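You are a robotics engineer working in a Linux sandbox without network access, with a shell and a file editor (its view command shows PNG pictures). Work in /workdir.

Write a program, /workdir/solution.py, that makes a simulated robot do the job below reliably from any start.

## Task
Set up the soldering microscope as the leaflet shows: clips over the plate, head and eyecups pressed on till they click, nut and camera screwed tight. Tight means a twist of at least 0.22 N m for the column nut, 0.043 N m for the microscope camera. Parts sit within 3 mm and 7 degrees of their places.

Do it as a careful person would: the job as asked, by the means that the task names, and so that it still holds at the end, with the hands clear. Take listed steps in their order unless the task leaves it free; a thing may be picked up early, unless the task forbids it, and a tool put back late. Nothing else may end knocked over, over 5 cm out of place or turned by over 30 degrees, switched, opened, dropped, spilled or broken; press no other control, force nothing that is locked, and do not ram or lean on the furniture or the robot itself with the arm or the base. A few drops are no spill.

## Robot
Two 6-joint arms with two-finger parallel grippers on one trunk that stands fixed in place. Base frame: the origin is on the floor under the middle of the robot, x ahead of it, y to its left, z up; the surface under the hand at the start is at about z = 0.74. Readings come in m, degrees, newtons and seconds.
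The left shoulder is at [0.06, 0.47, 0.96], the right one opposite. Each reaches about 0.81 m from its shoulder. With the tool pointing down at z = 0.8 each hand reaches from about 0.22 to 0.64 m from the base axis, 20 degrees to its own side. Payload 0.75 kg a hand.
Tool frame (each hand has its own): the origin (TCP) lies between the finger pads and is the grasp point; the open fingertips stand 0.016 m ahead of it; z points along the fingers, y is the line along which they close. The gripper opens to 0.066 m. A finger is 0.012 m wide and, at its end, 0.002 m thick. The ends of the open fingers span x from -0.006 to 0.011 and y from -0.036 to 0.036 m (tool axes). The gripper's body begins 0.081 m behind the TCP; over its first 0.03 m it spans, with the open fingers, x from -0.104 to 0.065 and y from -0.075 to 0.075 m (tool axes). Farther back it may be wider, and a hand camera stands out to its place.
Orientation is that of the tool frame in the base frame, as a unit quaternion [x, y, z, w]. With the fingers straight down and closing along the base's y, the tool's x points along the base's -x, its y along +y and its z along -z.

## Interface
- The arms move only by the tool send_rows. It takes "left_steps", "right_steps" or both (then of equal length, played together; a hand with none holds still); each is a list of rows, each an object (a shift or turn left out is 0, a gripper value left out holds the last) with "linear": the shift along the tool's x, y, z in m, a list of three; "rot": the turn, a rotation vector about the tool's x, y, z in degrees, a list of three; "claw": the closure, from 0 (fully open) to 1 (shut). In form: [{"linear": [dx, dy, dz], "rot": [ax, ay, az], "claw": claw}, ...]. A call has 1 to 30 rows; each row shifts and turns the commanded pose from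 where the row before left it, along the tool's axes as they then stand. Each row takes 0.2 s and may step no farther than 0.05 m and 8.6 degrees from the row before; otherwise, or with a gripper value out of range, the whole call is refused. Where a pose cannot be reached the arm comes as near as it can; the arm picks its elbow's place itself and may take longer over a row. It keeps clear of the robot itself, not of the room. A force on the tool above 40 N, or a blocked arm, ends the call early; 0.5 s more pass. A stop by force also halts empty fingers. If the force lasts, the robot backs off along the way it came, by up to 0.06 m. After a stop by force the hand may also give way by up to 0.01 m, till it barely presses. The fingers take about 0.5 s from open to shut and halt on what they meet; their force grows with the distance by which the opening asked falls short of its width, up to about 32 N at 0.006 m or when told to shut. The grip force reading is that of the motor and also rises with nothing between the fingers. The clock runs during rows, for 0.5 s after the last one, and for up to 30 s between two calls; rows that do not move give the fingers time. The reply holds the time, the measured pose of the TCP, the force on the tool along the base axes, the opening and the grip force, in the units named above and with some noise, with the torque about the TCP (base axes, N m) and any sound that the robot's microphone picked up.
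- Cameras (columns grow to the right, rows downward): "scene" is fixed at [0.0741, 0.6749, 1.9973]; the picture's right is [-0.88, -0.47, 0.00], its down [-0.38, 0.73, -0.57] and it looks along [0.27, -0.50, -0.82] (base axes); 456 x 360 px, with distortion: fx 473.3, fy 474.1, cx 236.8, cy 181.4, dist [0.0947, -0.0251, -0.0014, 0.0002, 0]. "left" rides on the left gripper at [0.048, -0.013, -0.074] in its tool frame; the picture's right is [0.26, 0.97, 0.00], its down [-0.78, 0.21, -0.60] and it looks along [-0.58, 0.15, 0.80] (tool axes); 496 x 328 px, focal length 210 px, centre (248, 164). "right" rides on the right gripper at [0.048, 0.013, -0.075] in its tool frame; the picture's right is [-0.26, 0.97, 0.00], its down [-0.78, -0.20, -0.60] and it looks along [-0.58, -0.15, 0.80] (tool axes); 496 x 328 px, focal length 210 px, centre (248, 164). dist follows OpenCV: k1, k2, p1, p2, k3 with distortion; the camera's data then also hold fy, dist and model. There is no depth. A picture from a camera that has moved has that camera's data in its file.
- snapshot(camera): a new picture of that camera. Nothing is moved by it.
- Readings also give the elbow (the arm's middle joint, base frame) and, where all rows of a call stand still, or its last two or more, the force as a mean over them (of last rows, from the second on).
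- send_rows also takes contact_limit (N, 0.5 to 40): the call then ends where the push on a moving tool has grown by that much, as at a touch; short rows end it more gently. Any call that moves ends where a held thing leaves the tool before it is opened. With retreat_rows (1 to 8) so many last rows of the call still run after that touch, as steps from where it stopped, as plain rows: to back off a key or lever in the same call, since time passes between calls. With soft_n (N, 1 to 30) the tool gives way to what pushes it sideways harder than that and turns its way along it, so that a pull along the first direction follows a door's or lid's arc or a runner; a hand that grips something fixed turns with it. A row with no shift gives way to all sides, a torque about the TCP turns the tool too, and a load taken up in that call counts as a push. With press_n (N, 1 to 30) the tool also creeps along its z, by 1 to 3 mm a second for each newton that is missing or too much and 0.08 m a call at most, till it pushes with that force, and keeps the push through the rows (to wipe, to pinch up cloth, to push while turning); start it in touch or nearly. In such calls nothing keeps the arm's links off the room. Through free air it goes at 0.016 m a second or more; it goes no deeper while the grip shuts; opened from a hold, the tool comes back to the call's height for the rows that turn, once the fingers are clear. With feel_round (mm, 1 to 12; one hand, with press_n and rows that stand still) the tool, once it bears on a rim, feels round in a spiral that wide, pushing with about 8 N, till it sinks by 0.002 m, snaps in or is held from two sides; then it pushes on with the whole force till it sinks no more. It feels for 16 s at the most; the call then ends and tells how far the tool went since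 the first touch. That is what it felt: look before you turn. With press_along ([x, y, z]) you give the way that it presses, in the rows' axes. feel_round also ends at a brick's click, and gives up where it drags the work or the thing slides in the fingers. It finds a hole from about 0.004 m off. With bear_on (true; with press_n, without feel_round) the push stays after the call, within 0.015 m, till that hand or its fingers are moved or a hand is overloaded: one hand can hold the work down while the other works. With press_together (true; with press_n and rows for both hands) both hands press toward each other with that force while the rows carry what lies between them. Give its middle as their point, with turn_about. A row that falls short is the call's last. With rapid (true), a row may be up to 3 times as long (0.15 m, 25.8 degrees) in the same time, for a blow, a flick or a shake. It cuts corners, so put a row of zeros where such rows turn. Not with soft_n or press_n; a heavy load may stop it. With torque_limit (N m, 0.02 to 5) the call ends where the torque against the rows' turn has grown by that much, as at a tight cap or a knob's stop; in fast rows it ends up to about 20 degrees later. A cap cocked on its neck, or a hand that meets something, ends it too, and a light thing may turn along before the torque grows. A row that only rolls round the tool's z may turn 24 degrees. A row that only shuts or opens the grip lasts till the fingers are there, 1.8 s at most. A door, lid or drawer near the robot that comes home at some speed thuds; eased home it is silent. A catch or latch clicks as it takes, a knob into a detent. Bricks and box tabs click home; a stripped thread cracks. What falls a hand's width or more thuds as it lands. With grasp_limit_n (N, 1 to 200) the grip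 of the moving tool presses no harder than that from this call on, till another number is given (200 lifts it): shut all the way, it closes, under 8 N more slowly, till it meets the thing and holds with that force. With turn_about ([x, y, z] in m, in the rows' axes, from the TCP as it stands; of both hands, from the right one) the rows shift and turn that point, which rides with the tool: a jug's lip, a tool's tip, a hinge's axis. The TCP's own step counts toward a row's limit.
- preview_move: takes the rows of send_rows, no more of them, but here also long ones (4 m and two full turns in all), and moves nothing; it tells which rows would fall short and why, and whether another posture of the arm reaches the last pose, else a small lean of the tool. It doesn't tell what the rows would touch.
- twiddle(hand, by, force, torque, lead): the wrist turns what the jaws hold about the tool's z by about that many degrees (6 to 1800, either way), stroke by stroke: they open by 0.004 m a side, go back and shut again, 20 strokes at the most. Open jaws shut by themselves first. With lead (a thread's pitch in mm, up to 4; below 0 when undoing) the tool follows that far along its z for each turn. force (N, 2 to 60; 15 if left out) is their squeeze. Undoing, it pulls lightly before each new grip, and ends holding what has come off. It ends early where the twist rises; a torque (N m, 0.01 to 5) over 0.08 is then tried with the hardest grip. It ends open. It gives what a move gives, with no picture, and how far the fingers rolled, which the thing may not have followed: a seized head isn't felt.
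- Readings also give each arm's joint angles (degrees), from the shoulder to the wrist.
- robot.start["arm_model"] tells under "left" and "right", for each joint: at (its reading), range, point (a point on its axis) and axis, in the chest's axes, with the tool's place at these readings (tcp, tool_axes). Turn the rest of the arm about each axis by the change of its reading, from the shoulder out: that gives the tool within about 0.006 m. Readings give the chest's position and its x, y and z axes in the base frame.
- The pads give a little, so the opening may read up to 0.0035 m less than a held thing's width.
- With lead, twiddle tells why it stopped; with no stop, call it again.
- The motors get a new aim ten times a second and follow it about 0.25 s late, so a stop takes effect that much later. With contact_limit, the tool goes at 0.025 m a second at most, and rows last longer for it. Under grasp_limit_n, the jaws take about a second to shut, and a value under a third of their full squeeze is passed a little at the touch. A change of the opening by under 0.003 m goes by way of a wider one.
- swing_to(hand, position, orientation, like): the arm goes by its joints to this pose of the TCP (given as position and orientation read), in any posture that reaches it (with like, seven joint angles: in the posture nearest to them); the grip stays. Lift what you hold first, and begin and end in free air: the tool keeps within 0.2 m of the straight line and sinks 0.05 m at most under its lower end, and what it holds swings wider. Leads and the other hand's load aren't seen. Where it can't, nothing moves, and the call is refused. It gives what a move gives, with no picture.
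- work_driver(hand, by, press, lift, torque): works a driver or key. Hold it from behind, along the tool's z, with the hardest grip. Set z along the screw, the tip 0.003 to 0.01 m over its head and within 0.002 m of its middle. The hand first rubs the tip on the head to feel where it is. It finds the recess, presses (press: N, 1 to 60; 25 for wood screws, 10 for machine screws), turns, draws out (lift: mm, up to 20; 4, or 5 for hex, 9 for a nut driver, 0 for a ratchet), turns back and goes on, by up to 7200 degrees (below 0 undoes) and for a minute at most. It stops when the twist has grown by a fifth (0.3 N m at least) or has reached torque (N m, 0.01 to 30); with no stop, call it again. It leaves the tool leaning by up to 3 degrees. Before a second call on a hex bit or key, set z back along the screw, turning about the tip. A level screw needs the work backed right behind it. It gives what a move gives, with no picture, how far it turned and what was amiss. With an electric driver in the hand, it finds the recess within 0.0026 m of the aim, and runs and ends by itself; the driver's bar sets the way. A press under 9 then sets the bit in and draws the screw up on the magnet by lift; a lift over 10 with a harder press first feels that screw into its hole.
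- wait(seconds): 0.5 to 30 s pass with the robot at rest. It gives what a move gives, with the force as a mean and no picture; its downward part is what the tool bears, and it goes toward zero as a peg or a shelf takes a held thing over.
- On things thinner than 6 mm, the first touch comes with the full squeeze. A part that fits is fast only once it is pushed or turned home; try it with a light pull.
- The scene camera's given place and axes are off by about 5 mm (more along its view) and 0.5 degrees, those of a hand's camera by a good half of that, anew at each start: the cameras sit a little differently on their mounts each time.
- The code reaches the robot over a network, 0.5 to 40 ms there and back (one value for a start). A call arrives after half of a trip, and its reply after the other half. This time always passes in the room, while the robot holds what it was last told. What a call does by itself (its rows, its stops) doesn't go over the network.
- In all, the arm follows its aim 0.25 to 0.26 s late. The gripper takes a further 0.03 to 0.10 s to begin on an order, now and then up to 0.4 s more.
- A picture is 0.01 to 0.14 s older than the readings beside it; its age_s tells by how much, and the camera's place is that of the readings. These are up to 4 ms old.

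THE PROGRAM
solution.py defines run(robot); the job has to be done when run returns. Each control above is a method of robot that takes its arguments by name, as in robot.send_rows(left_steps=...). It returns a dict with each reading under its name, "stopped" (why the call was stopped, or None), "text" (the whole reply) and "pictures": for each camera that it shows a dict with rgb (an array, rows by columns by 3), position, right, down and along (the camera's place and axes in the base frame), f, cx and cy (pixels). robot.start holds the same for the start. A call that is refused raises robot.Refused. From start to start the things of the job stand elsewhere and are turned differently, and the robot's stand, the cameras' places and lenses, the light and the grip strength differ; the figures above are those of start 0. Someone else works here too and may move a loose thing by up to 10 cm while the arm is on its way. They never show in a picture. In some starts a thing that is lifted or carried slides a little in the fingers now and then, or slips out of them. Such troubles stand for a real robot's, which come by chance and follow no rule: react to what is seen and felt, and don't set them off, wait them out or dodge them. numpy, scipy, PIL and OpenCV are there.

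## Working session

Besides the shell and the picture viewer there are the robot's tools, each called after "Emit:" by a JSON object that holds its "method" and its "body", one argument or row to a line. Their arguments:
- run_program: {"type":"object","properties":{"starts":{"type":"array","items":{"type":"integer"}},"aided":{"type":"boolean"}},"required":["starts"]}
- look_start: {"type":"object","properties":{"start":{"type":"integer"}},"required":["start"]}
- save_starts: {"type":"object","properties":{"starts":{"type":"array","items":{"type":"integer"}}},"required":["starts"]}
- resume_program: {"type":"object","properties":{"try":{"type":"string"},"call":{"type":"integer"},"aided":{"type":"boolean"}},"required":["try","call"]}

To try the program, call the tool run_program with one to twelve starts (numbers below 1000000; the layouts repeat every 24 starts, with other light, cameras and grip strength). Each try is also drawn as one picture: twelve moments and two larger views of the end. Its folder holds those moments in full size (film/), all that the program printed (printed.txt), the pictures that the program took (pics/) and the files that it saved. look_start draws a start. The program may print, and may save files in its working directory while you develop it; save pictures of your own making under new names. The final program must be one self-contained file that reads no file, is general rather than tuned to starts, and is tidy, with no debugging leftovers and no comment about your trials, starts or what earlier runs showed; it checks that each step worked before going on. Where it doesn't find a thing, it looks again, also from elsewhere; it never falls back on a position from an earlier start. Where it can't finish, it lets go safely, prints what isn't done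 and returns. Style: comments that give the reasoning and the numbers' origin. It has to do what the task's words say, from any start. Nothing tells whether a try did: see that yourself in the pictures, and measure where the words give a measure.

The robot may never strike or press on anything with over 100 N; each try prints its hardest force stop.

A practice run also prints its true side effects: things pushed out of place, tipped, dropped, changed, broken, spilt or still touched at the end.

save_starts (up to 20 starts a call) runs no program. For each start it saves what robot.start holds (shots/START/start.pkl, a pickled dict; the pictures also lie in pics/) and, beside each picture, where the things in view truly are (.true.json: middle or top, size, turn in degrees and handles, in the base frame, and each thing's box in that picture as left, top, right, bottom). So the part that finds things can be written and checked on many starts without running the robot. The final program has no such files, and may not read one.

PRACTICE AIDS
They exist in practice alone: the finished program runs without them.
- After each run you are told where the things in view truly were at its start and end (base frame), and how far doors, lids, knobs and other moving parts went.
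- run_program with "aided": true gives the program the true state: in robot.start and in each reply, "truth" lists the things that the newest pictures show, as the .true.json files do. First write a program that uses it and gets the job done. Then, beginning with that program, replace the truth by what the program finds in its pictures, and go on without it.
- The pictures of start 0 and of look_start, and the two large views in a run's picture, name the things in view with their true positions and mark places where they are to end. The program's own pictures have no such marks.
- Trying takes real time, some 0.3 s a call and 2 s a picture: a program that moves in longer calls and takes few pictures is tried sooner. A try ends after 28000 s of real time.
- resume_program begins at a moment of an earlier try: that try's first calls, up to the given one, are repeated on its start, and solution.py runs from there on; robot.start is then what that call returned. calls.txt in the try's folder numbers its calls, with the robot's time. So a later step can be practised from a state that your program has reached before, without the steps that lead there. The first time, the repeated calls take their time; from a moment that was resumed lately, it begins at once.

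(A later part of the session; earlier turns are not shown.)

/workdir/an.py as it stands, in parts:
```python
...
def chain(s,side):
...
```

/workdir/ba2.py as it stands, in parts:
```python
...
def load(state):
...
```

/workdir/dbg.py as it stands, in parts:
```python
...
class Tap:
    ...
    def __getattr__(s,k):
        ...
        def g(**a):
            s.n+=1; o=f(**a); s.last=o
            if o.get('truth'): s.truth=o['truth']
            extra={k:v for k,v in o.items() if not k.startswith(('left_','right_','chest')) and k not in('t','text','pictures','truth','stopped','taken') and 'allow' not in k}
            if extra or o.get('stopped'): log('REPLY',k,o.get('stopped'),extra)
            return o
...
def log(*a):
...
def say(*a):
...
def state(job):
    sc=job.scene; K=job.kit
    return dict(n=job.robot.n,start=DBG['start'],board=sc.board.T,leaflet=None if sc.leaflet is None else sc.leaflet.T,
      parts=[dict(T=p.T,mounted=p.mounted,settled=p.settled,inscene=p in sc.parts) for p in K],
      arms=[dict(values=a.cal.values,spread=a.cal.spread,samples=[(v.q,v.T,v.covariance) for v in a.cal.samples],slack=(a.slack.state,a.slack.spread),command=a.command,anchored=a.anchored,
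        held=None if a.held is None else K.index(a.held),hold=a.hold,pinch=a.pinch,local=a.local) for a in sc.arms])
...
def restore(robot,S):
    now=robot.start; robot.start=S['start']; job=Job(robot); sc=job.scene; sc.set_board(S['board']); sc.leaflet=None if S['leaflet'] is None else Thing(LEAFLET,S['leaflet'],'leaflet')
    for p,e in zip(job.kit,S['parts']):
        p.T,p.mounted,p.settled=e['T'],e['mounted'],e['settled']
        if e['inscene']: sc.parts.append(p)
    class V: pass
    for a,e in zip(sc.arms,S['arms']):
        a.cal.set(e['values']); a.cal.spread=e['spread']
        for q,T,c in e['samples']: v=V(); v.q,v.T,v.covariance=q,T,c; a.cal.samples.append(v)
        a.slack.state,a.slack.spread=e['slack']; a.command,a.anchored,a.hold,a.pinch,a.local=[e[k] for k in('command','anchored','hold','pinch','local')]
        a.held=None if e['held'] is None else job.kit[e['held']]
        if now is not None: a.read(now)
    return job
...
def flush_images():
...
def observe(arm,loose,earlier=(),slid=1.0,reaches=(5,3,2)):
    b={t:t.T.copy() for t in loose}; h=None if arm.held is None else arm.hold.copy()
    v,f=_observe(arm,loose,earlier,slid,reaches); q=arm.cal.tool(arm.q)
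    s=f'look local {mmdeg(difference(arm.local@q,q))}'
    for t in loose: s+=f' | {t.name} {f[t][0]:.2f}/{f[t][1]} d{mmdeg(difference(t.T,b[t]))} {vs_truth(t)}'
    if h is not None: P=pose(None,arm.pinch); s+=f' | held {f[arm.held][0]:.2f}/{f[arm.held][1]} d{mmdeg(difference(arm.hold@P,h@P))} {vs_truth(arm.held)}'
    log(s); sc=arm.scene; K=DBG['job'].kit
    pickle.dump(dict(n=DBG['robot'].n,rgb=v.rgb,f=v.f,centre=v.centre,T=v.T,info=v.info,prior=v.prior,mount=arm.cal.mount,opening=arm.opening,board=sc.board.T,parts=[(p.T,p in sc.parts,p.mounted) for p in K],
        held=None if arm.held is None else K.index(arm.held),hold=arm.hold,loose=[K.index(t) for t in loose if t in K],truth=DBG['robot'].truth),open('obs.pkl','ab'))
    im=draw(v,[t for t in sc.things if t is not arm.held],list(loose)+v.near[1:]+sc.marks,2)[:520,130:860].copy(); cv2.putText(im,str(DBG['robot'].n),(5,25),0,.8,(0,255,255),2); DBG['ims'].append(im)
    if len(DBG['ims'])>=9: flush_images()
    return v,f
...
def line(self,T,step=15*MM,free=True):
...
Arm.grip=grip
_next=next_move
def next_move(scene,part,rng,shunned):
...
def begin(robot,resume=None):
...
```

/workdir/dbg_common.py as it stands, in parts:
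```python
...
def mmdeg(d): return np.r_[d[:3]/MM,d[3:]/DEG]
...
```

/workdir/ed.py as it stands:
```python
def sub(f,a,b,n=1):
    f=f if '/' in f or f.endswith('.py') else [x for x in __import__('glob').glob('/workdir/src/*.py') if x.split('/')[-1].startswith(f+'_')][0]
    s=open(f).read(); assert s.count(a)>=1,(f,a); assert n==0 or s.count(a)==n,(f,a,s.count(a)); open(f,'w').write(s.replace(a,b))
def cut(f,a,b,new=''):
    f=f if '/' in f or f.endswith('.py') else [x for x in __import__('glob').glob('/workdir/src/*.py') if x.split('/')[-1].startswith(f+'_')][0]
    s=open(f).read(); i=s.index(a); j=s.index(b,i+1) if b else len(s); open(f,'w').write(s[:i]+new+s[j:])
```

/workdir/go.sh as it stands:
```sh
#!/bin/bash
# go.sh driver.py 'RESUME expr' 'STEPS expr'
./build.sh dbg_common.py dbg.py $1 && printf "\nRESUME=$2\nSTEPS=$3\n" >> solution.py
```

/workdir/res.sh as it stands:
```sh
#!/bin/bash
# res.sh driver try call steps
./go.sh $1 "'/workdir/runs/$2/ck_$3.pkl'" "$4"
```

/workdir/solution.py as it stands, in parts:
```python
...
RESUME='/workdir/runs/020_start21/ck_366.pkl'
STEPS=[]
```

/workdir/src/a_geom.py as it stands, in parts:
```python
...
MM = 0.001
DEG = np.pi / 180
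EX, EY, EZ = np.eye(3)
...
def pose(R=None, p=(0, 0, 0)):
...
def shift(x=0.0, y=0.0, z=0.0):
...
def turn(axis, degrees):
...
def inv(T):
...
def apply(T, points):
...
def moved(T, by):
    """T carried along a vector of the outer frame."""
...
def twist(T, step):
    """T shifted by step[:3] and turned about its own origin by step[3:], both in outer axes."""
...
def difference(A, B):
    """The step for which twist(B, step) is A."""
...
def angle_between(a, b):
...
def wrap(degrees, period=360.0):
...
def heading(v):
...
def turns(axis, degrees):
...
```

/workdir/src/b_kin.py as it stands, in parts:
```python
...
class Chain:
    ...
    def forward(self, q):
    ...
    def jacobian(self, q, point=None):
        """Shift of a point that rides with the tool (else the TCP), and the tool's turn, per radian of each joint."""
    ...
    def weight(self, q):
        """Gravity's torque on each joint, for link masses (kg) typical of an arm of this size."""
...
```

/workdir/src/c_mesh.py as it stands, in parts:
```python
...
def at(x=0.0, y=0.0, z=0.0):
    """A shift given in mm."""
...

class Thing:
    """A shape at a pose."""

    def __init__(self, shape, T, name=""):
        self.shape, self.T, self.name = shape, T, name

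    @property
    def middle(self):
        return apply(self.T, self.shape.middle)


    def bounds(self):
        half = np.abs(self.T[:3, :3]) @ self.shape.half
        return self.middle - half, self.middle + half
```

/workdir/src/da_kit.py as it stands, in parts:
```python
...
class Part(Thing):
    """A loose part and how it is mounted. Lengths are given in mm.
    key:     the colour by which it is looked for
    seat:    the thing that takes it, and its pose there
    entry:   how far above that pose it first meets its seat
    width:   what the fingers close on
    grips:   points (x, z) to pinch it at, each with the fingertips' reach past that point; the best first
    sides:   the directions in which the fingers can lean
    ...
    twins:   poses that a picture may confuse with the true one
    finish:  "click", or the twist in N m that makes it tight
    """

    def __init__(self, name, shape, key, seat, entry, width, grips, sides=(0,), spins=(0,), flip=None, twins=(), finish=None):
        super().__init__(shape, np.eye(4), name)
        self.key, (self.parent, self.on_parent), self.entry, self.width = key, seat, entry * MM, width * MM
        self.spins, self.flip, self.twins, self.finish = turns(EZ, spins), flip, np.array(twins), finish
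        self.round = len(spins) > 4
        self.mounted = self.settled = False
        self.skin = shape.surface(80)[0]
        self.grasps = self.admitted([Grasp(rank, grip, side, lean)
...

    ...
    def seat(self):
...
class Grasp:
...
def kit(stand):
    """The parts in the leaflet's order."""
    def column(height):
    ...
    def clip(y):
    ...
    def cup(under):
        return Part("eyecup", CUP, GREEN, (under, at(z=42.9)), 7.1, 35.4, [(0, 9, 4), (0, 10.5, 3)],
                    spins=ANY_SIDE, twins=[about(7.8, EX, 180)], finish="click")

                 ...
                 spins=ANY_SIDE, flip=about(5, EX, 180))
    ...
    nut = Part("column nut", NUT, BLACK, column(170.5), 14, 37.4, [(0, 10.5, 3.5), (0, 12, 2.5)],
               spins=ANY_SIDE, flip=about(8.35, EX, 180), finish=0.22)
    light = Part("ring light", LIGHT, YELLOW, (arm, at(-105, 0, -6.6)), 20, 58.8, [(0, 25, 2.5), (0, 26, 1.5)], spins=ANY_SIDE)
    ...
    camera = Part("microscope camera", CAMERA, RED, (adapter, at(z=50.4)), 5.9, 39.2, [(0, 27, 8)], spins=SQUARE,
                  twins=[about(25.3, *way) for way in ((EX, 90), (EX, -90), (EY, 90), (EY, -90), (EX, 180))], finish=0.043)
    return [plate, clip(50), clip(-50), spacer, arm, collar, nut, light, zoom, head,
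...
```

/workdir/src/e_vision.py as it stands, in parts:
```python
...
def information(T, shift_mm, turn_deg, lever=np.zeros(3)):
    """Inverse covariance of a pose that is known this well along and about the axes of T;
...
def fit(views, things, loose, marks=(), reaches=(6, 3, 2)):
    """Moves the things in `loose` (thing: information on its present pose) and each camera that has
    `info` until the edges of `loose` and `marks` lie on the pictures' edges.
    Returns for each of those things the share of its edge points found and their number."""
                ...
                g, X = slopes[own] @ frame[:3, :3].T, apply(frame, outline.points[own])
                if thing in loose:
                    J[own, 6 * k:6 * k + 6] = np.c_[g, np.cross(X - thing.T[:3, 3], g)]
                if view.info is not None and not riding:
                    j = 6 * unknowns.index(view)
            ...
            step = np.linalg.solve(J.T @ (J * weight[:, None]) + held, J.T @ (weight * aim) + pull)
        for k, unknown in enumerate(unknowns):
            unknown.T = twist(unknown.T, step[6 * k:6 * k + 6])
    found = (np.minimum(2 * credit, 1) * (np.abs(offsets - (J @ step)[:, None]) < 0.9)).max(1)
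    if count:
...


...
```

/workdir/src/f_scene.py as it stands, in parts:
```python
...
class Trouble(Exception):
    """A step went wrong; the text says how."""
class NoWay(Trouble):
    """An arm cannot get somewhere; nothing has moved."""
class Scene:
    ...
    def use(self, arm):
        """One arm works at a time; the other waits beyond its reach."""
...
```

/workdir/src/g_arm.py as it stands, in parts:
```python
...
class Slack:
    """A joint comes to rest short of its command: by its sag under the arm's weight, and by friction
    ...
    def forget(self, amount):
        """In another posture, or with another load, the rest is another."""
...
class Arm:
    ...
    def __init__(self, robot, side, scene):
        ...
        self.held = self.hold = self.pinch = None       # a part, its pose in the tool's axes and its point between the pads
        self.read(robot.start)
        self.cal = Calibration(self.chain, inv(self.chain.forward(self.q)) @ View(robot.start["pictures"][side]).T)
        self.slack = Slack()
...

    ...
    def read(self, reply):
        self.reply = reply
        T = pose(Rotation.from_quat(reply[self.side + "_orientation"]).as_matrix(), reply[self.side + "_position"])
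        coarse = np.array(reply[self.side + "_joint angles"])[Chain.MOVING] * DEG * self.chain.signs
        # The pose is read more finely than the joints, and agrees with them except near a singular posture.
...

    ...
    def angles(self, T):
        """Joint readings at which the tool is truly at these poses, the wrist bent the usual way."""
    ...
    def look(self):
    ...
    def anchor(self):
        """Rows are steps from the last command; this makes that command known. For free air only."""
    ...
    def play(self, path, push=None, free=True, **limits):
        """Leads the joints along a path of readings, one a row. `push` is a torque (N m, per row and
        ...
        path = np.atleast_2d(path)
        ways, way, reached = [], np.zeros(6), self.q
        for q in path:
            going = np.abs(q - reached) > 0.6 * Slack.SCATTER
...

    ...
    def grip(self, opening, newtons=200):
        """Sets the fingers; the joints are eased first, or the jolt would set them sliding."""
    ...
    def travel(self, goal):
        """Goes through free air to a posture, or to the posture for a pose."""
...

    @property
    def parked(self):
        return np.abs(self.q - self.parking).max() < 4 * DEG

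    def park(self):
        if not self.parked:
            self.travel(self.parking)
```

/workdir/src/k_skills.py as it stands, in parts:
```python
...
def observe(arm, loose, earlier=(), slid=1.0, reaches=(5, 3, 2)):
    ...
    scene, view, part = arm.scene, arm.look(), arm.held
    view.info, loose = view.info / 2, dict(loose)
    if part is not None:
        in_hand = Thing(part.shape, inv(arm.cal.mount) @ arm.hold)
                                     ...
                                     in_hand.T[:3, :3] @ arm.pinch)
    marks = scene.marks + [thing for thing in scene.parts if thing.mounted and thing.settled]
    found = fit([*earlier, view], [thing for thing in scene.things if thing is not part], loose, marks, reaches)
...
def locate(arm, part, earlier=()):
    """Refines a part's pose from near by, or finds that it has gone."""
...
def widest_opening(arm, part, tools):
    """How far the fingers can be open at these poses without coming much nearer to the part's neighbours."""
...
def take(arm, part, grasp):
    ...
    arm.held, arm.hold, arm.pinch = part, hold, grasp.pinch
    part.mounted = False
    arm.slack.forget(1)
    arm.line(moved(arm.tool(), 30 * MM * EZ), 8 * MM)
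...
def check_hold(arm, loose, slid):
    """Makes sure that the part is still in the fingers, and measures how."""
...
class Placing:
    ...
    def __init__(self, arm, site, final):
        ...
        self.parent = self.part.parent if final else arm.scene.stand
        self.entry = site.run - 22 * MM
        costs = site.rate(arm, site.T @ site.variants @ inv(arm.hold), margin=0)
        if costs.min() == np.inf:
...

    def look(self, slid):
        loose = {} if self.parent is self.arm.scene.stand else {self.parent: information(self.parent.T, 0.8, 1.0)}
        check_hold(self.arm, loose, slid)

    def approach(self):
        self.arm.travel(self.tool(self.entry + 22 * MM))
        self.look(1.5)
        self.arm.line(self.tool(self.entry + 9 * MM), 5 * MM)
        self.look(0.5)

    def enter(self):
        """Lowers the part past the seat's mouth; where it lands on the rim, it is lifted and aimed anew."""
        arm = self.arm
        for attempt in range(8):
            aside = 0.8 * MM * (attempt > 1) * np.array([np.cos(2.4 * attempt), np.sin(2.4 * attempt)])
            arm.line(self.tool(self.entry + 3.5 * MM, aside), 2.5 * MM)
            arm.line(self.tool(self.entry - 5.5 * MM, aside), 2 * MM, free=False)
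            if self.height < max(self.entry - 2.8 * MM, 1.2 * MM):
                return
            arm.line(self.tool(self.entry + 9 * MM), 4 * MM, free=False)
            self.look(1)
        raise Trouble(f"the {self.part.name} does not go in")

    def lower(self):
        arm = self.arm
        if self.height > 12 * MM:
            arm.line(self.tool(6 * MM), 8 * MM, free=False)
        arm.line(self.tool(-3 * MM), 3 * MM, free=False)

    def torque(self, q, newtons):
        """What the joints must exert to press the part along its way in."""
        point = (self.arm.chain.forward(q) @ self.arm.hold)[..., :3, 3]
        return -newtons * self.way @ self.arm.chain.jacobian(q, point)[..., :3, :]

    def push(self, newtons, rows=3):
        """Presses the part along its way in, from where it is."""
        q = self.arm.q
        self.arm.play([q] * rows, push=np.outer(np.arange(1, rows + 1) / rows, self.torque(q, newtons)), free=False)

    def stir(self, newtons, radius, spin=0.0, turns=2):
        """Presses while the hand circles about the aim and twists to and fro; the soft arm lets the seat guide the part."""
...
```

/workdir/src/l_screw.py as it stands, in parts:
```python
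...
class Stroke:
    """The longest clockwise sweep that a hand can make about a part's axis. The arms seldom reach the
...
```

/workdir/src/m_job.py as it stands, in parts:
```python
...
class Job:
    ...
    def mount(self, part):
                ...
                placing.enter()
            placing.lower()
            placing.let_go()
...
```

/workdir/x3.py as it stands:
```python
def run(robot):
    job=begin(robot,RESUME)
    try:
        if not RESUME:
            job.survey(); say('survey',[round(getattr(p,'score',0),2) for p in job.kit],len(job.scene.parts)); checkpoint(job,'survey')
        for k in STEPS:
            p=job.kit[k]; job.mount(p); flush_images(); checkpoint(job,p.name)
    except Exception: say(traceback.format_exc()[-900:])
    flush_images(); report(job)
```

```bash
cd /workdir && cat > x4.py <<'E'
def run(robot):
    job=begin(robot,RESUME); sc=job.scene; p=job.kit[6]; arm=sc.arms[0]
    try:
        st=Stroke(sc,p); say(st.arm.side,st.grasp.lean,st.first,st.last); arm=sc.use(st.arm)
        F=st.frame.copy(); F[:2,3]=p.seat[:2,3]; G=st.grasp.T
        def tool(a): return F@turn(EZ,a)@G
        def tau(): return np.array(arm.reply[arm.side+'_moment'])@arm.tool()[:3,2]
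        def ang(): return heading((inv(F)@arm.tool()@inv(G))[:3,0])%360
        F[2,3]=p.seat[2,3]+.5*MM
        for N in (5,10,15,22,200):
            arm.grip(0,newtons=N); out=[]; ff=arm.reply[arm.side+'_finger_force']
            for a in np.arange(st.first-4,st.first-61,-4):
                arm.play(arm.angles(tool(a)),free=False); out.append(f'{ang()-a:.1f}/{tau():.2f}/{arm.opening/MM:.1f}')
            arm.grip(p.width+12*MM); v,f=observe(arm,{}); T=[x for x in job.robot.truth if 'nut' in x['name'] or 'stand' in x['name']]
            say(N,ff,*out,[(t['centre'],t['yaw']) for t in T])
            path=arm.angles(np.array([tool(x) for x in np.linspace(st.first-60,st.first,9)[1:]])); arm.play(path)
    except Exception: say(traceback.format_exc()[-300:])
    flush_images()
E
./res.sh x4.py 022_start21 413 '[]'; ls runs/022_start21 | head -20; grep -v "^\[.*look\|grip" runs/022_start21/log.txt | head
```

```text
2094 solution.py
calls.txt
ck_374.pkl
ck_382.pkl
ck_390.pkl
ck_398.pkl
ck_406.pkl
ck_414.pkl
film
film.png
im_414.jpg
log.txt
obs.pkl
pics
printed.txt
solution.py
[366] left 30 295 175
[373] 0 aim 0.6 1.1 h0 2.8 2.7/0.04/34.8 2.5/0.09/34.8 2.2/0.07/34.8 2.4/-0.01/34.8 ([0.458, 0.002, 0.928], -177.0)
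[374] CHECKPOINT stroke real 45s
[381] 1 aim 0.2 2.0 h0 5.5 5.1/0.01/36.4 4.5/0.04/36.2 4.3/0.02/36.2 4.2/-0.09/35.9 ([0.458, 0.002, 0.927], 56.0)
[382] CHECKPOINT stroke real 71s
[389] 2 aim 0.0 1.7 h0 3.6 3.4/-0.01/37.6 3.0/-0.03/34.7 2.9/-0.17/37.1 2.2/-0.09/34.8 ([0.458, 0.002, 0.927], 4.0)
[390] CHECKPOINT stroke real 95s
[397] 3 aim 0.0 0.7 h0 0.7 0.9/-0.00/34.7 1.5/-0.03/37.4 1.7/-0.25/36.4 1.7/-0.01/34.8 ([0.458, 0.002, 0.927], 3.0)
[398] CHECKPOINT stroke real 123s
[405] 4 aim 0.0 1.8 h0 -0.1 0.3/-0.04/34.7 0.5/-0.12/37.7 0.7/-0.11/36.7 0.7/-0.09/34.9 ([0.458, 0.002, 0.927], 1.0)
```

```bash
cd /workdir && ./res.sh x4.py 022_start21 414 '[]'
```

```text
2094 solution.py
```

Emit:
{"method": "resume_program", "body": {
  "try": "022_start21",
  "call": 414,
  "aided": true
}}

```text
start 21: the program ran to its end; ended at 835 s after 95 calls; force stops 0; side effects: none; picture: runs/023_start21/film.png
truly, at the start (base frame, m): stage plate middle [0.271, 0.173, 0.753], turned -123.0 degrees; stage clip middle [0.38, 0.428, 0.745], turned 129.0 degrees; stage clip middle [0.341, 0.346, 0.753], turned -174.0 degrees; long spacer middle [0.441, 0.306, 0.785], turned 88.0 degrees; focus arm middle [0.444, 0.236, 0.773], turned -90.0 degrees; red collar middle [0.362, 0.12, 0.754], turned 84.0 degrees; ring light middle [0.501, 0.404, 0.759], turned 5.0 degrees; zoom body middle [0.579, -0.038, 0.785], turned 63.0 degrees; eyepiece middle [0.394, -0.205, 0.773], turned 71.0 degrees; eyepiece middle [0.317, -0.453, 0.765], turned -30.0 degrees; camera adapter middle [0.312, -0.267, 0.776], turned -132.0 degrees; column nut middle [0.492, 0.336, 0.756], turned -90.0 degrees; microscope head middle [0.394, -0.4, 0.781], turned 94.0 degrees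; eyecup middle [0.589, 0.046, 0.748], turned -127.0 degrees; eyecup middle [0.497, -0.384, 0.754], turned -78.0 degrees; microscope camera middle [0.607, -0.118, 0.761], turned -96.0 degrees
truly, at the end (base frame, m): stage plate middle [0.353, 0.002, 0.773], turned -148.0 degrees; stage clip middle [0.38, 0.428, 0.745], turned 129.0 degrees; stage clip middle [0.37, 0.035, 0.776], turned -25.0 degrees; long spacer middle [0.458, 0.001, 0.819], turned 90.0 degrees; focus arm middle [0.4, 0.002, 0.882], turned -90.0 degrees; red collar middle [0.458, 0.001, 0.913], turned 88.0 degrees; ring light middle [0.501, 0.405, 0.758], turned 5.0 degrees; zoom body middle [0.579, -0.038, 0.785], turned 63.0 degrees; eyepiece middle [0.394, -0.205, 0.773], turned 71.0 degrees; eyepiece middle [0.317, -0.453, 0.765], turned -30.0 degrees; camera adapter middle [0.312, -0.267, 0.776], turned -132.0 degrees; column nut middle [0.458, 0.001, 0.927], turned -12.0 degrees; microscope head middle [0.394, -0.401, 0.781], turned 94.0 degrees; eyecup middle [0.589, 0.046, 0.748], turned -127.0 degrees; eyecup middle [0.497, -0.384, 0.754], turned -78.0 degrees; microscope camera middle [0.607, -0.118, 0.761], turned -96.0 degrees
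[414] left 30 295 175
[432] 5 6.6 1.2/-0.12/37.2 1.2/-0.11/37.8 0.4/-0.06/37.5 1.1/-0.11/37.5 0.8/-0.03/37.4 0.7/-0.01/36.7 0.2/-0.01/35.6 0.5/0.00/35.3 0.9/-0.09/35.5 1.1/-0.11/35.9 1.4/-0.19/36.5 1.2/-0.09/36.8 0.8/-0.07/37.3 0.8/-0.16/37.3 0.7/-0.06/38.0 [([0.458, 0.002, 0.927], 0.0), ([0.393, 0.002, 0.84], -90.0)]
[451] 10 9.3 1.3/-0.17/37.1 1.6/-0.15/37.4 1.7/-0.19/37.6 1.1/-0.11/37.6 1.2/-0.09/37.1 0.8/-0.03/36.5 0.6/-0.02/35.9 0.5/0.01/34.8 1.7/-0.14/34.9 2.3/-0.24/35.5 2.0/-0.25/35.8 2.2/-0.33/36.8 0.9/-0.12/37.3 1.4/-0.16/37.7 1.2/-0.11/37.3 [([0.458, 0.002, 0.927], 0.0), ([0.393, 0.002, 0.84], -90.0)]
[470] 15 12.9 1.9/-0.30/36.8 2.3/-0.28/36.9 1.9/-0.25/37.2 1.5/-0.10/37.1 1.2/-0.13/37.1 0.8/-0.04/36.7 0.6/0.05/35.5 0.7/-0.04/34.6 1.6/-0.16/34.8 2.3/-0.37/34.9 2.7/-0.44/35.7 2.8/-0.41/35.9 2.7/-0.43/36.6 0.9/-0.09/37.1 1.3/-0.14/37.2 [([0.458, 0.002, 0.927], -1.0), ([0.393, 0.002, 0.84], -90.0)]
[489] 22 18.7 2.3/-0.29/36.5 2.6/-0.39/36.9 2.3/-0.33/36.9 1.5/-0.22/37.2 1.5/-0.15/37.0 1.0/-0.10/36.7 0.2/0.02/35.8 -0.1/0.06/34.6 1.3/-0.11/34.6 2.7/-0.39/34.4 3.4/-0.46/35.0 3.1/-0.51/35.5 3.1/-0.47/36.3 3.3/-0.49/36.8 1.8/-0.23/36.9 [([0.458, 0.001, 0.927], -4.0), ([0.393, 0.002, 0.84], -90.0)]
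[508] 200 32.8 2.6/-0.33/35.9 3.7/-0.58/36.0 3.9/-0.53/36.8 3.0/-0.47/37.0 2.6/-0.32/37.0 2.2/-0.26/36.6 1.7/-0.17/36.3 0.6/0.01/35.4 0.6/-0.00/34.5 2.0/-0.25/34.1 3.4/-0.56/34.2 3.9/-0.60/34.4 4.2/-0.62/34.7 4.2/-0.69/35.4 4.6/-0.74/35.9 [([0.458, 0.001, 0.927], -12.0), ([0.393, 0.002, 0.84], -90.0)]
```

```bash
cd /workdir; for d in runs/*; do echo $d $(stat -c '%y' $d/solution.py | cut -c12-19) $(ls -tr $d/pics | head -1 | xargs -I{} stat -c '%y' $d/pics/{} | cut -c12-19) $(stat -c '%y' $d/film.png | cut -c12-19) $(tail -1 $d/calls.txt | cut -c1-80); done; nproc; ps aux --sort=-%cpu | head -5
```

```text
runs/002_start1 00:00:00
runs/004_start0 18:46:39 00:00:00 00:00:00 37 25.7 s send_rows
runs/005_start0 18:48:06 00:00:00 00:00:00 43 35.5 s snapshot
runs/006_start0 18:53:12 00:00:00 00:00:00 134 177.3 s send_rows
runs/006_start1 18:53:12 00:00:00 00:00:00 134 176.2 s send_rows
runs/006_start2 18:53:11 00:00:00 00:00:00 134 176.4 s send_rows
runs/006_start3 18:53:11 00:00:00 00:00:00 134 176.5 s send_rows
runs/007_start0 18:57:14 00:00:00 00:00:00 63 63.8 s send_rows
runs/008_start0 19:02:51 00:00:00 00:00:00 23 27.1 s snapshot
runs/009_start0 19:06:25 00:00:00 00:00:00 451 865.6 s send_rows
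runs/010_start0 19:41:54 00:00:00 00:00:00 279 243.1 s send_rows
runs/011_start0 19:58:11 00:00:00 00:00:00 63 114.3 s send_rows
runs/012_start0 20:02:01 00:00:00 00:00:00 159 208.3 s send_rows
runs/013_start0 20:07:50 00:00:00 00:00:00 144 140.1 s swing_to
runs/014_start15 20:11:53 00:00:00 00:00:00 60 110.6 s send_rows
runs/014_start17 20:11:53 00:00:00 00:00:00 59 109.0 s send_rows
runs/014_start20 20:12:10 00:00:00 00:00:00 60 112.4 s send_rows
runs/014_start21 20:11:54 00:00:00 00:00:00 60 108.4 s send_rows
runs/014_start4 20:12:09 00:00:00 00:00:00 59 109.7 s send_rows
runs/014_start9 20:11:53 00:00:00 00:00:00 59 115.3 s send_rows
runs/015_start21 21:00:59 00:00:00 00:00:00 115 269.4 s snapshot
runs/016_start21 21:10:24 00:00:00 00:00:00 236 415.1 s snapshot
runs/017_start21 21:18:39 00:00:00 00:00:00 255 440.9 s snapshot
runs/018_start21 21:23:44 00:00:00 00:00:00 262 458.8 s send_rows
runs/019_start21 21:31:23 00:00:00 00:00:00 301 522.9 s send_rows
runs/020_start21 21:34:59 00:00:00 00:00:00 366 647.1 s send_rows
runs/021_start21 21:40:51 00:00:00 00:00:00 373 658.6 s snapshot
runs/022_start21 21:47:52 00:00:00 00:00:00 414 738.9 s send_rows
runs/023_start21 21:52:39 00:00:00 00:00:00 509 834.9 s send_rows
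2
USER       PID %CPU %MEM    VSZ   RSS TTY      STAT START   TIME COMMAND
agent     4470  6.2  0.0   5784  3092 ?        S    21:59   0:00 bash /dev/fd/3
root      4360  0.1  0.0      0     0 ?        I    21:55   0:00 [kdamond.0]
root         1  0.1  0.2  62572 11368 ?        S<Ll 18:39   0:22 /process_api --firecracker-init --addr 0.0.0.0:2024 --max-ws-buffer-size 32768 --block-local-connections --log-vsock-port 5002 --control-vsock-port 5001 --listen-vsock-port 2024 --tcp-readiness-only --auth-requiredstat: cannot statx 'runs/002_start1/solution.py': No such file or directory
stat: cannot statx 'runs/002_start1/film.png': No such file or directory
tail: cannot open 'runs/002_start1/calls.txt' for reading: No such file or directory
```

```bash
cd /workdir && python - <<'E'
from ed import *
# things that ride on the stand
cut('c','class Thing:',None,'''class Thing:
    """A shape at a pose. One that is fastened to a base goes along with it."""

    def __init__(self, shape, T, name=""):
        self.shape, self.name, self.base, self.T = shape, name, None, T

    @property
    def T(self):
        return self.own if self.base is None else self.base.T @ self.own

    @T.setter
    def T(self, T):
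        self.own = T if self.base is None else inv(self.base.T) @ T

    def fasten(self, base):
        self.base, self.T = base, self.T

    @property
    def middle(self):
        return apply(self.T, self.shape.middle)

    def bounds(self):
        half = np.abs(self.T[:3, :3]) @ self.shape.half
        return self.middle - half, self.middle + half
''')
sub('e','''                if thing in loose:
                    J[own, 6 * k:6 * k + 6] = np.c_[g, np.cross(X - thing.T[:3, 3], g)]
''','''                mover = thing if thing in loose else thing.base
                if mover in loose:
                    j = 6 * unknowns.index(mover)
                    J[own, j:j + 6] = np.c_[g, np.cross(X - mover.T[:3, 3], g)]
''')
sub('e','''        for k, unknown in enumerate(unknowns):
            unknown.T = twist(unknown.T, step[6 * k:6 * k + 6])
''','''        for unknown, T in [(unknown, twist(unknown.T, own)) for unknown, own in zip(unknowns, step.reshape(-1, 6))]:
            unknown.T = T
''')
sub('e','''    """Moves the things in `loose` (thing: information on its present pose) and each camera that has
    `info` until''','''    """Moves the things in `loose` (thing: information on its present pose; bases first) and each camera
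    that has `info` until''')
sub('da','''        self.mounted = self.settled = False
''','')
sub('da','''    @property
    def seat(self):
        return self.parent.T @ self.on_parent
''','''    @property
    def seat(self):
        return self.parent.T @ self.on_parent

    @property
    def mounted(self):
        return self.base is not None

    def offset(self):
        """How far it is from its seat: aside and up in m, tilted and turned in degrees."""
        D = inv(self.seat) @ self.T
        if self.flip is not None and D[2, 2] < 0:
            D = D @ self.flip
        turned = 0 if self.round else wrap(heading(D[:, 0]), 360 / len(self.spins))
        return np.hypot(*D[:2, 3]), D[2, 3], angle_between(D[:3, 2], EZ), turned

    def settle(self, stand, height=0.0):
        """A seat fixes place and tilt better than a picture does; only the turn about the axis is kept as seen."""
        self.T = self.seat @ shift(z=height) @ turn(EZ, heading((inv(self.seat) @ self.T)[:, 0]))
        self.fasten(stand)
''')
sub('da','''    finish:  "click", or the twist in N m that makes it tight
''','''    short:   how far above its place it stops until it is pressed or screwed home
    tight:   the twist in N m that it is to be screwed to; with none, one that stops short has to click
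''')
sub('da','twins=(), finish=None):','twins=(),\n                 short=0.0, tight=None):')
sub('da','''self.spins, self.flip, self.twins, self.finish = turns(EZ, spins), flip, np.array(twins), finish
        self.round = len(spins) > 4
''','''self.spins, self.flip, self.twins = turns(EZ, spins), flip, np.array(twins)
        self.short, self.tight, self.round = short * MM, tight, len(spins) > 4
''')
sub('da','finish="click"','short=2.5',2)
sub('da','finish=0.22','short=8, tight=0.22')
sub('da','finish=0.043','short=4, tight=0.043')
sub('g','''        ways, way, reached = [], np.zeros(6), self.q
''','''        ways, way, reached = [], np.zeros(6) if push is None else np.clip(push[-1] / 0.2, -1, 1), self.q
''')
sub('g','''        self.reply = reply
''','''        self.reply = reply
        self.clicks += "click" in reply.get("text", "")
''')
sub('g','''        self.read(robot.start)
''','''        self.clicks = 0
        self.read(robot.start)
''')
sub('k','''    view.info, loose = view.info / 2, dict(loose)
''','''    # The stand is not fixed to the board; work on it shifts it a little, and all that it bears with it.
    view.info, loose = view.info / 2, {scene.stand: information(scene.stand.T, (0.3, 0.3, 0.01), (0.01, 0.01, 0.15)), **loose}
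''')
sub('k','thing.mounted and thing.settled','thing.mounted')
sub('k','''    part.mounted = False
''','''    part.fasten(None)
''')
cut('k','    def look(self, slid):',None,'''    def look(self, slid):
        # Each seat has half a millimetre of play, which lets the focus arm swing on its column.
        loose = {} if self.parent is self.arm.scene.stand else {self.parent: information(self.parent.T, (0.7, 0.7, 0.3), (0.4, 0.4, 1))}
        check_hold(self.arm, loose, slid)

    def approach(self):
        self.arm.travel(self.tool(self.entry + 22 * MM))
        self.look(1.5)
        self.arm.line(self.tool(self.entry + 9 * MM), 5 * MM)
        self.look(0.5)

    def enter(self):
        """Lowers the part past the seat's mouth. On the rim it is stirred; if that fails, it is lifted and aimed anew."""
        arm, inside = self.arm, max(self.entry - 2.8 * MM, self.short + 1.0 * MM)
        for attempt in range(5):
            arm.line(self.tool(self.entry + 3.5 * MM), 2.5 * MM)
            arm.line(self.tool(self.entry - 5.5 * MM), 2 * MM, free=False)
            if self.height > inside:
                self.stir(3 + attempt / 2, (2 + attempt / 2) * MM)
            if self.height < inside:
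                return
            arm.line(self.tool(self.entry + 9 * MM), 4 * MM, free=False)
            self.look(1)
        raise Trouble(f"the {self.part.name} does not go in")

    def lower(self):
        """Slides the part down until it stops; a key finds its slot by a twist to and fro."""
        arm = self.arm
        if self.height > self.short + 14 * MM:
            arm.line(self.tool(self.short + 9 * MM), 8 * MM, free=False)
        arm.line(self.tool(self.short - 3 * MM), 3 * MM, free=False)
        for attempt in range(4):
            self.look(0.7)
            if self.height < self.short + 2 * MM:
                return
            self.stir(3 + attempt, (1 + attempt) * MM, 0 if self.part.round else 3 + attempt)
            arm.line(self.tool(max(self.height - 9 * MM, self.short - 3 * MM)), 3 * MM, free=False)
        raise Trouble(f"the {self.part.name} sticks")

    def torque(self, q, newtons):
        """What the joints must exert to press the part along its way in."""
        point = (self.arm.chain.forward(q) @ self.arm.hold)[..., :3, 3]
        return -newtons * self.way @ self.arm.chain.jacobian(q, point)[..., :3, :]

    def push(self, newtons):
        """Presses the part along its way in, from where it is."""
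        q = self.arm.q
        self.arm.play([q] * 3, push=np.outer([0.6, 0.9, 1], self.torque(q, newtons)), free=False)

    def stir(self, newtons, radius, spin=0.0, turns=2):
        """Presses while the hand circles about the aim and twists to and fro; the soft arm lets the seat guide the part."""
        u = np.arange(1, 7 * turns + 2) / (7 * turns + 1)
        swell, angle = np.minimum(1, 2.5 * np.sin(np.pi * u)), 2 * np.pi * turns * u
        path = self.arm.angles(np.array([self.tool(self.height, k * radius * np.array([np.cos(a), np.sin(a)]), k * spin * np.sin(1.5 * a))
                                         for k, a in zip(swell, angle)]))
        if np.isnan(path).any():
            raise NoWay(f"the {self.arm.side} arm does not reach that far")
        self.arm.play(path, push=self.torque(path, newtons), free=False)

    def click(self, before):
        """Presses harder and harder until the catch is heard."""
        for newtons in (5, 8, 11, 14, 18, 22):
            if self.arm.clicks > before:
                return
            self.push(newtons)
        if self.arm.clicks == before:
            raise Trouble(f"the {self.part.name} does not click")

    def let_go(self):
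        """Opens and backs away."""
        arm, part = self.arm, self.part
        here = arm.tool()
        opening = min(widest_opening(arm, part, [here, here @ at(z=-15)]), part.width + 16 * MM)
        arm.held = None
        arm.grip(opening)
        arm.slack.forget(1)
        arm.line(here @ at(z=-12), 4 * MM, free=False)
        arm.line(here @ at(z=-40), 12 * MM)
''')
sub('k','''        self.entry = site.run - 22 * MM
''','''        self.entry, self.short = site.run - 22 * MM, self.part.short * final
''')
cut('m','            placing.lower()',None,'''            clicks = arm.clicks
            placing.lower()
            if move.final and part.short and not part.tight:
                placing.click(clicks)
            placing.let_go()
            locate(arm, part)
            if move.final:
                part.settle(scene.stand, part.short if part.tight else 0)
                return
''')
sub('dbg.py',"mounted=p.mounted,settled=p.settled,","mounted=p.mounted,")
sub('dbg.py',"board=sc.board.T,leaflet","board=sc.board.T,stand=sc.stand.T,leaflet")
sub('dbg.py',"opening=arm.opening,board=sc.board.T,","opening=arm.opening,board=sc.board.T,stand=sc.stand.T,")
sub('dbg.py',"""    for p,e in zip(job.kit,S['parts']):
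        p.T,p.mounted,p.settled=e['T'],e['mounted'],e['settled']
""","""    sc.stand.T=S.get('stand',S['board'])
    for p,e in zip(job.kit,S['parts']):
        p.T=e['T']
        if e['mounted']: p.fasten(sc.stand) if 'stand' in S else p.settle(sc.stand)
""")
sub('dbg.py',"s=f'look local {mmdeg(difference(arm.local@q,q))}'","s=f'look local {mmdeg(difference(arm.local@q,q))} stand {mmdeg(difference(arm.scene.stand.T,arm.scene.board.T))[[0,1,5]]} {f[arm.scene.stand][0]:.2f}'")
sub('dbg.py',"if extra or o.get('stopped'): log('REPLY',k,o.get('stopped'),extra)","if extra or o.get('stopped') or 'click' in o.get('text',''): log('REPLY',k,o.get('stopped'),extra,o.get('text','')[-200:])")
sub('dbg.py',"_next=next_move","""def _wrapP(name):
    f=getattr(Placing,name)
    def g(self,*a,**k):
        h=self.height; r=f(self,*a,**k); log(f' {name}{tuple(round(x,4) for x in a)} h {h/MM:.1f} -> {self.height/MM:.1f}',np.array(self.arm.reply[self.arm.side+'_wrist_force'])); return r
    setattr(Placing,name,g)
for _n in('enter','lower','push','stir','click'): _wrapP(_n)
_settle=Part.settle
def settle(self,stand,height=0.):
    o=self.offset(); log('settle',self.name,np.array([o[0]/MM,o[1]/MM,o[2],o[3]])); _settle(self,stand,height)
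Part.settle=settle
_next=next_move""")
sub('x3.py',"        for k in STEPS:","        if RESUME and '022_' in RESUME:\n            a=job.scene.arms[0]; a.line(a.tool()@at(z=-45)); job.kit[6].settle(job.scene.stand)\n        for k in STEPS:")
E
grep -n "settled\|\.mounted\b\|finish" src/*.py; ./res.sh x3.py 022_start21 414 '[7,8,9]'
```

```text
src/k_skills.py:21:    marks = scene.marks + [thing for thing in scene.parts if thing.mounted]
2153 solution.py
```

Emit:
{"method": "resume_program", "body": {
  "try": "022_start21",
  "call": 414,
  "aided": true
}}

```text
start 21: the program ran to its end; ended at 756 s after 11 calls; force stops 0; side effects: none; picture: runs/024_start21/film.png
truly, at the start (base frame, m): stage plate middle [0.271, 0.173, 0.753], turned -123.0 degrees; stage clip middle [0.38, 0.428, 0.745], turned 129.0 degrees; stage clip middle [0.341, 0.346, 0.753], turned -174.0 degrees; long spacer middle [0.441, 0.306, 0.785], turned 88.0 degrees; focus arm middle [0.444, 0.236, 0.773], turned -90.0 degrees; red collar middle [0.362, 0.12, 0.754], turned 84.0 degrees; ring light middle [0.501, 0.404, 0.759], turned 5.0 degrees; zoom body middle [0.579, -0.038, 0.785], turned 63.0 degrees; eyepiece middle [0.394, -0.205, 0.773], turned 71.0 degrees; eyepiece middle [0.317, -0.453, 0.765], turned -30.0 degrees; camera adapter middle [0.312, -0.267, 0.776], turned -132.0 degrees; column nut middle [0.492, 0.336, 0.756], turned -90.0 degrees; microscope head middle [0.394, -0.4, 0.781], turned 94.0 degrees; eyecup middle [0.589, 0.046, 0.748], turned -127.0 degrees; eyecup middle [0.497, -0.384, 0.754], turned -78.0 degrees; microscope camera middle [0.607, -0.118, 0.761], turned -96.0 degrees
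truly, at the end (base frame, m): stage plate middle [0.352, 0.002, 0.773], turned -148.0 degrees; stage clip middle [0.38, 0.428, 0.745], turned 129.0 degrees; stage clip middle [0.37, 0.035, 0.776], turned -25.0 degrees; long spacer middle [0.458, 0.002, 0.819], turned 90.0 degrees; focus arm middle [0.4, 0.002, 0.882], turned -90.0 degrees; red collar middle [0.458, 0.002, 0.913], turned 89.0 degrees; ring light middle [0.501, 0.406, 0.758], turned 5.0 degrees; zoom body middle [0.579, -0.038, 0.785], turned 63.0 degrees; eyepiece middle [0.394, -0.205, 0.773], turned 71.0 degrees; eyepiece middle [0.317, -0.453, 0.765], turned -30.0 degrees; camera adapter middle [0.312, -0.267, 0.776], turned -132.0 degrees; column nut middle [0.458, 0.002, 0.927], turned 1.0 degrees; microscope head middle [0.394, -0.401, 0.781], turned 94.0 degrees; eyecup middle [0.589, 0.046, 0.748], turned -127.0 degrees; eyecup middle [0.497, -0.384, 0.754], turned -78.0 degrees; microscope camera middle [0.607, -0.118, 0.761], turned -96.0 degrees
[415] PLAN ring light left cost 1.4 lean 0 final True 1s
[425] Traceback (most recent call last):
  File "solution.py", line 2151, in run
    p=job.kit[k]; job.mount(p); flush_images(); checkpoint(job,p.name)
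                  ~~~~~~~~~^^^
  File "solution.py", line 2020, in mount
    take(arm, part, move.grasp)
    ~~~~^^^^^^^^^^^^^^^^^^^^^^^
  File "solution.py", line 1831, in take
    raise Lost(f"the fingers missed the {part.name}")
<run_path>.Lost: the fingers missed the ring light

[425]    stage plate off seat [0. 0. 0.] tilt 0.0
[425]    stage clip off seat [0. 0. 0.] tilt 0.0
[425]    long spacer off seat [0. 0. 0.] tilt 0.0
[425]    focus arm off seat [0. 0. 0.] tilt 0.0
[425]    red collar off seat [0. 0. 0.] tilt 0.0
[425]    column nut off seat [0. 0. 0.] tilt 0.0
```

```bash
cd /workdir && cat runs/024_start21/log.txt | cut -c1-220 | head -20; ls runs/024_start21
```

```text
[414] settle stage plate [0.3 0.5 2.7 0. ]
[414] settle stage clip [0.1 0.9 3.1 0.6]
[414] settle long spacer [0.3 1.2 0.2 0.1]
[414] settle focus arm [0.  1.1 0.6 0. ]
[414] settle red collar [ 0.1  2.9  5.9 -0.1]
[415]   line 45 miss [-0.9 -0.1  2.7  0.4  0.1  0.2] F [ 1.2 -3.5 -3.9]
[415] settle column nut [0.7 8.8 0.7 0. ]
[415] PLAN ring light left cost 1.4 lean 0 final True 1s
[417]   grip 66.0 -> 65.9 0.0 [-1.1  2.3  0.3  0.2  0.2  0.2]
[418] look local [ 0.1 -0.1  0.  -0.  -0.   0. ] stand [0. 0. 0.] 0.00 | ring light 0.87/380 d[ 0.2  0.2  0.2 -0.  -0.4 -0.4] truth-me [-0.2  0.4 -0.7] tilt 10/10
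[419]   line 32 miss [-2.5  2.5  4.3  0.6 -0.1  0.6] F [ 0.1 -0.2  2.6]
[420] look local [ 0.   0.1 -0.2  0.   0.  -0. ] stand [0. 0. 0.] 0.00 | ring light 0.85/819 d[-0.2 -0.   0.1 -0.   0.  -0.7] truth-me [-0.   0.4 -0.8] tilt 10/10
[421]   line 17 miss [-0.   2.8  5.   0.3 -0.4  0.7] F [-5.3  1.2  3.1]
[422]   line 14 miss [ 0.3  2.   3.7  0.2 -0.2  0.3] F [-5.7  0.1  3. ]
[423]   grip 0.0 -> 0.0 22.8 [-0.8  1.9 -0.1  0.3  0.3  0.2]
[424]   grip 66.0 -> 65.5 0.0 [-0.6  1.5  0.1  0.1  0.1  0.2]
[425]   line 41 miss [ 1.5  1.8  5.8  0.3 -0.7  0.1] F [ 1.6 -1.1 -5.6]
[425] Traceback (most recent call last):
  File "solution.py", line 2151, in run
    p=job.kit[k]; job.mount(p); flush_images(); checkpoint(job,p.name)
calls.txt
film
film.png
im_425.jpg
log.txt
obs.pkl
pics
printed.txt
solution.py
```

View /workdir/runs/024_start21/im_425.jpg

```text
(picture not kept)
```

```bash
cd /workdir && python - <<'E'
import pickle,numpy as np,glob
np.set_printoptions(precision=2,suppress=True,linewidth=200)
for f in ['015_start21/ck_94','015_start21/ck_115','016_start21/ck_236','019_start21/ck_266','020_start21/ck_366','022_start21/ck_414']:
    S=pickle.load(open(f'runs/{f}.pkl','rb')); a=S['arms'][0]; print(f,a['anchored']); print(np.degrees(a['slack'][0].T)); print(np.degrees(np.sqrt(np.einsum('jaa->aj',a['slack'][1]))))
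E
grep -h "line" runs/016_start21/log.txt | cut -c1-70 | head -40
```

```text
015_start21/ck_94 True
[[0.   0.16 0.16 0.   0.   0.  ]
 [0.17 0.78 0.3  0.2  0.2  0.18]
 [0.   0.   0.   0.   0.   0.  ]]
[[0.01 0.01 0.01 0.01 0.01 0.01]
 [0.09 0.14 0.1  0.1  0.1  0.1 ]
 [0.31 0.31 0.31 0.31 0.31 0.31]]
015_start21/ck_115 True
[[ 0.    0.16  0.16 -0.    0.   -0.  ]
 [ 0.22  0.77  0.27  0.21  0.13  0.19]
 [-0.    0.02 -0.14 -0.04  0.11  0.  ]]
[[0.01 0.01 0.01 0.01 0.01 0.01]
 [0.05 0.05 0.06 0.07 0.07 0.07]
 [0.08 0.11 0.1  0.1  0.09 0.1 ]]
016_start21/ck_236 True
[[ 0.    0.17  0.15  0.    0.    0.  ]
 [ 0.2   0.83  0.39  0.19  0.18  0.12]
 [-0.06 -0.08 -0.09  0.14  0.11 -0.08]]
[[0.01 0.01 0.01 0.01 0.01 0.01]
 [0.04 0.04 0.05 0.04 0.05 0.05]
 [0.07 0.1  0.09 0.09 0.09 0.09]]
019_start21/ck_266 True
[[ 0.    0.17  0.15  0.    0.    0.  ]
 [ 0.2   0.76  0.43  0.18  0.2   0.11]
 [-0.04 -0.15  0.08  0.16 -0.13  0.04]]
[[0.01 0.01 0.01 0.01 0.01 0.01]
 [0.04 0.04 0.05 0.05 0.05 0.05]
 [0.07 0.1  0.09 0.08 0.09 0.09]]
020_start21/ck_366 True
[[ 0.    0.17  0.15  0.01  0.    0.  ]
 [ 0.17  0.81  0.44  0.19  0.23  0.11]
 [ 0.   -0.27  0.09 -0.05 -0.15 -0.01]]
[[0.01 0.01 0.01 0.01 0.01 0.01]
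 [0.03 0.03 0.04 0.04 0.04 0.05]
 [0.03 0.09 0.06 0.04 0.05 0.06]]
022_start21/ck_414 True
[[ 0.    0.17  0.15  0.01  0.    0.  ]
 [ 0.17  0.82  0.45  0.19  0.21  0.11]
 [ 0.   -0.31  0.12 -0.05 -0.11 -0.01]]
[[0.01 0.01 0.01 0.01 0.01 0.01]
 [0.03 0.03 0.04 0.03 0.04 0.04]
 [0.03 0.09 0.06 0.04 0.05 0.05]]
[119]   line 27 miss [-1.6 -0.6 -0.1  0.1  0.1 -0.2] F [1.2 1.2 3.2]
[122]   line 11 miss [-0.6  0.4 -0.4  0.1  0.1 -0.1] F [-3.8 -0.4  3.5
[123]   line 8 miss [-0.7  0.3  0.6  0.  -0.  -0.1] F [-3.8  0.5  5.3]
[125]   line 30 miss [ 0.9  1.1  0.9  0.6 -0.1  0. ] F [ 5.1  0.5 -6.4
[129]   line 13 miss [ 0.4 -1.   0.6  0.1 -0.   0.2] F [ 2.  -0.6  3.2
[131]   line 6 miss [-0.2  0.8 -0.8  0.2  0.3  0.1] F [-1.1  0.6  2.2]
[132]   line 8 miss [-0.1 -0.2  0.7  0.1 -0.1  0.1] F [-1.8  4.9  3.5]
[133]   line 8 miss [ 1.2 -1.   3.9 -0.3 -0.3 -0. ] F [-4.   5.6  9.7]
[136]   line 12 miss [-0.6 -2.3  0.4 -0.   0.1  0.1] F [ 4.3 -6.9 -5. 
[137]   line 28 miss [ 0.5 -2.   1.5 -0.1 -0.2  0.1] F [ 4.6 -6.5 -6. 
[142]   line 26 miss [-0.1 -0.2  1.7  0.2  0.1  0. ] F [ 2.8 -0.2  3. 
[145]   line 13 miss [-0.6  0.4 -0.   0.2 -0.  -0.3] F [0.2 0.  3.9]
[146]   line 8 miss [-1.5  0.1 -0.5  0.3  0.4 -0.3] F [-4.9  1.2  3.3]
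[148]   line 30 miss [ 0.9  1.2  0.7  0.5 -0.1  0. ] F [ 0.2 -0.7 -6.4
[152]   line 13 miss [ 0.4  0.  -0.1  0.2  0.  -0.3] F [ 14.4 -14.4   
[154]   line 5 miss [-0.2 -1.4  1.8 -0.  -0.2 -0.1] F [ 14.5 -14.2   2
[155]   line 11 miss [ 0.1 -0.2  4.2 -0.  -0.3 -0.1] F [ 12.7 -12.4   
[156]   line 10 miss [ 0.8  1.2  1.4  0.2 -0.4  0. ] F [-10.9  10.3  -
[158]   line 7 miss [-0.1  0.5  0.1  0.2 -0.1 -0.1] F [ 3.  -1.8  2.3]
[159]   line 9 miss [ 0.1  0.2  4.5 -0.1 -0.2 -0. ] F [ 7.2 -6.2  0.1]
[160]   line 10 miss [ 0.8  0.   1.3  0.1 -0.4 -0.2] F [-11.6  10.6  -
[162]   line 7 miss [ 0.1 -0.4  1.8  0.1  0.1 -0. ] F [ 14.8 -14.9   1
[163]   line 11 miss [ 1.1  0.8  3.9 -0.4 -0.3  0.2] F [ 13.7 -12.5   
[164]   line 11 miss [-0.2  0.4  0.3  0.1 -0.2  0.3] F [-9.5  9.4 -4.4
[166]   line 6 miss [ 0.6  0.2  1.   0.2 -0.3  0.2] F [-2.3  2.8  2. ]
[167]   line 10 miss [ 0.3  0.1  4.5 -0.1 -0.1  0.1] F [ 13.5 -12.    
[168]   line 10 miss [ 1.3  0.4  1.3  0.  -0.3  0.1] F [-10.8  11.2  -
[170]   line 7 miss [-0.3  0.3  2.  -0.3  0.  -0.1] F [ 5.5 -4.6 -1.9]
[171]   line 11 miss [ 0.2  0.1  3.7 -0.5 -0.   0.3] F [-1.3  3.   3.3
[172]   line 11 miss [ 0.6  0.1  1.5  0.2 -0.1 -0. ] F [-11.9   9.9  -
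[174]   line 7 miss [ 0.4 -0.4  0.3  0.1  0.  -0. ] F [ 15.  -13.8   0
[175]   line 9 miss [ 0.7  0.3  4.9 -0.2 -0.3  0.2] F [ 12.9 -11.4   3
[176]   line 10 miss [ 1.   1.4  0.9  0.2 -0.3 -0.1] F [-11.6  10.6  -
[178]   line 7 miss [ 1.   0.   1.9 -0.1 -0.3 -0.2] F [ 13.3 -12.8   2
[179]   line 11 miss [-0.2 -0.5  4.4 -0.2 -0.2  0.2] F [ 12.6 -11.3   
[180]   line 10 miss [ 0.3  0.5 -0.3  0.1 -0.2  0.1] F [-10.7  10.1  -
[182]   line 5 miss [0.4 0.6 1.1 0.1 0.1 0.1] F [ 14.3 -14.5   1.9]
[183]   line 10 miss [ 0.1  0.3  0.3  0.  -0.2 -0.3] F [ 13.8 -13.3   
[184]   line 126 miss [ 0.2 -0.   0.2 -0.  -0.3 -0.1] F [0.3 0.4 3. ]
[185]   line 9 miss [ 0.4 -0.2  4.2 -0.4 -0.1  0.1] F [2.2 0.4 7.8]
```

```bash
cd /workdir && cat > x4.py <<'E'
def run(robot):
    job=begin(robot,RESUME); sc=job.scene; p=job.kit[7]; arm=sc.arms[0]
    try:
        arm.line(arm.tool()@at(z=-45)); Slack.learn=lambda *a:None
        def probe(tag):
            T=arm.tool(); L=[]
            for d in ([10,10,15],[-10,-10,-15],[10,-10,15],[-10,10,-15],[0,0,0]):
                arm.line(moved(T,np.array(d)*MM),8*MM); L.append(arm.q-arm.command)
            say(tag,np.round(np.degrees(np.mean(L[:4],0)-arm.chain.weight(arm.q)*.157*DEG*np.array([0,1,1,0,0,0])),2).tolist(),'w',arm.chain.weight(arm.q))
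        m=next_move(sc,p,job.rng,[]); arm.travel(p.T@m.taken@m.grasp.T@at(z=-70))
        probe('before'); probe('before'); arm.anchor(); probe('after'); probe('after')
        arm.grip(0.03); arm.grip(0.066); arm.grip(0,newtons=10); arm.grip(.066); probe('gripped'); 
    except Exception: say(traceback.format_exc()[-300:])
    flush_images()
E
./res.sh x4.py 022_start21 414 '[]'
```

```text
2156 solution.py
```

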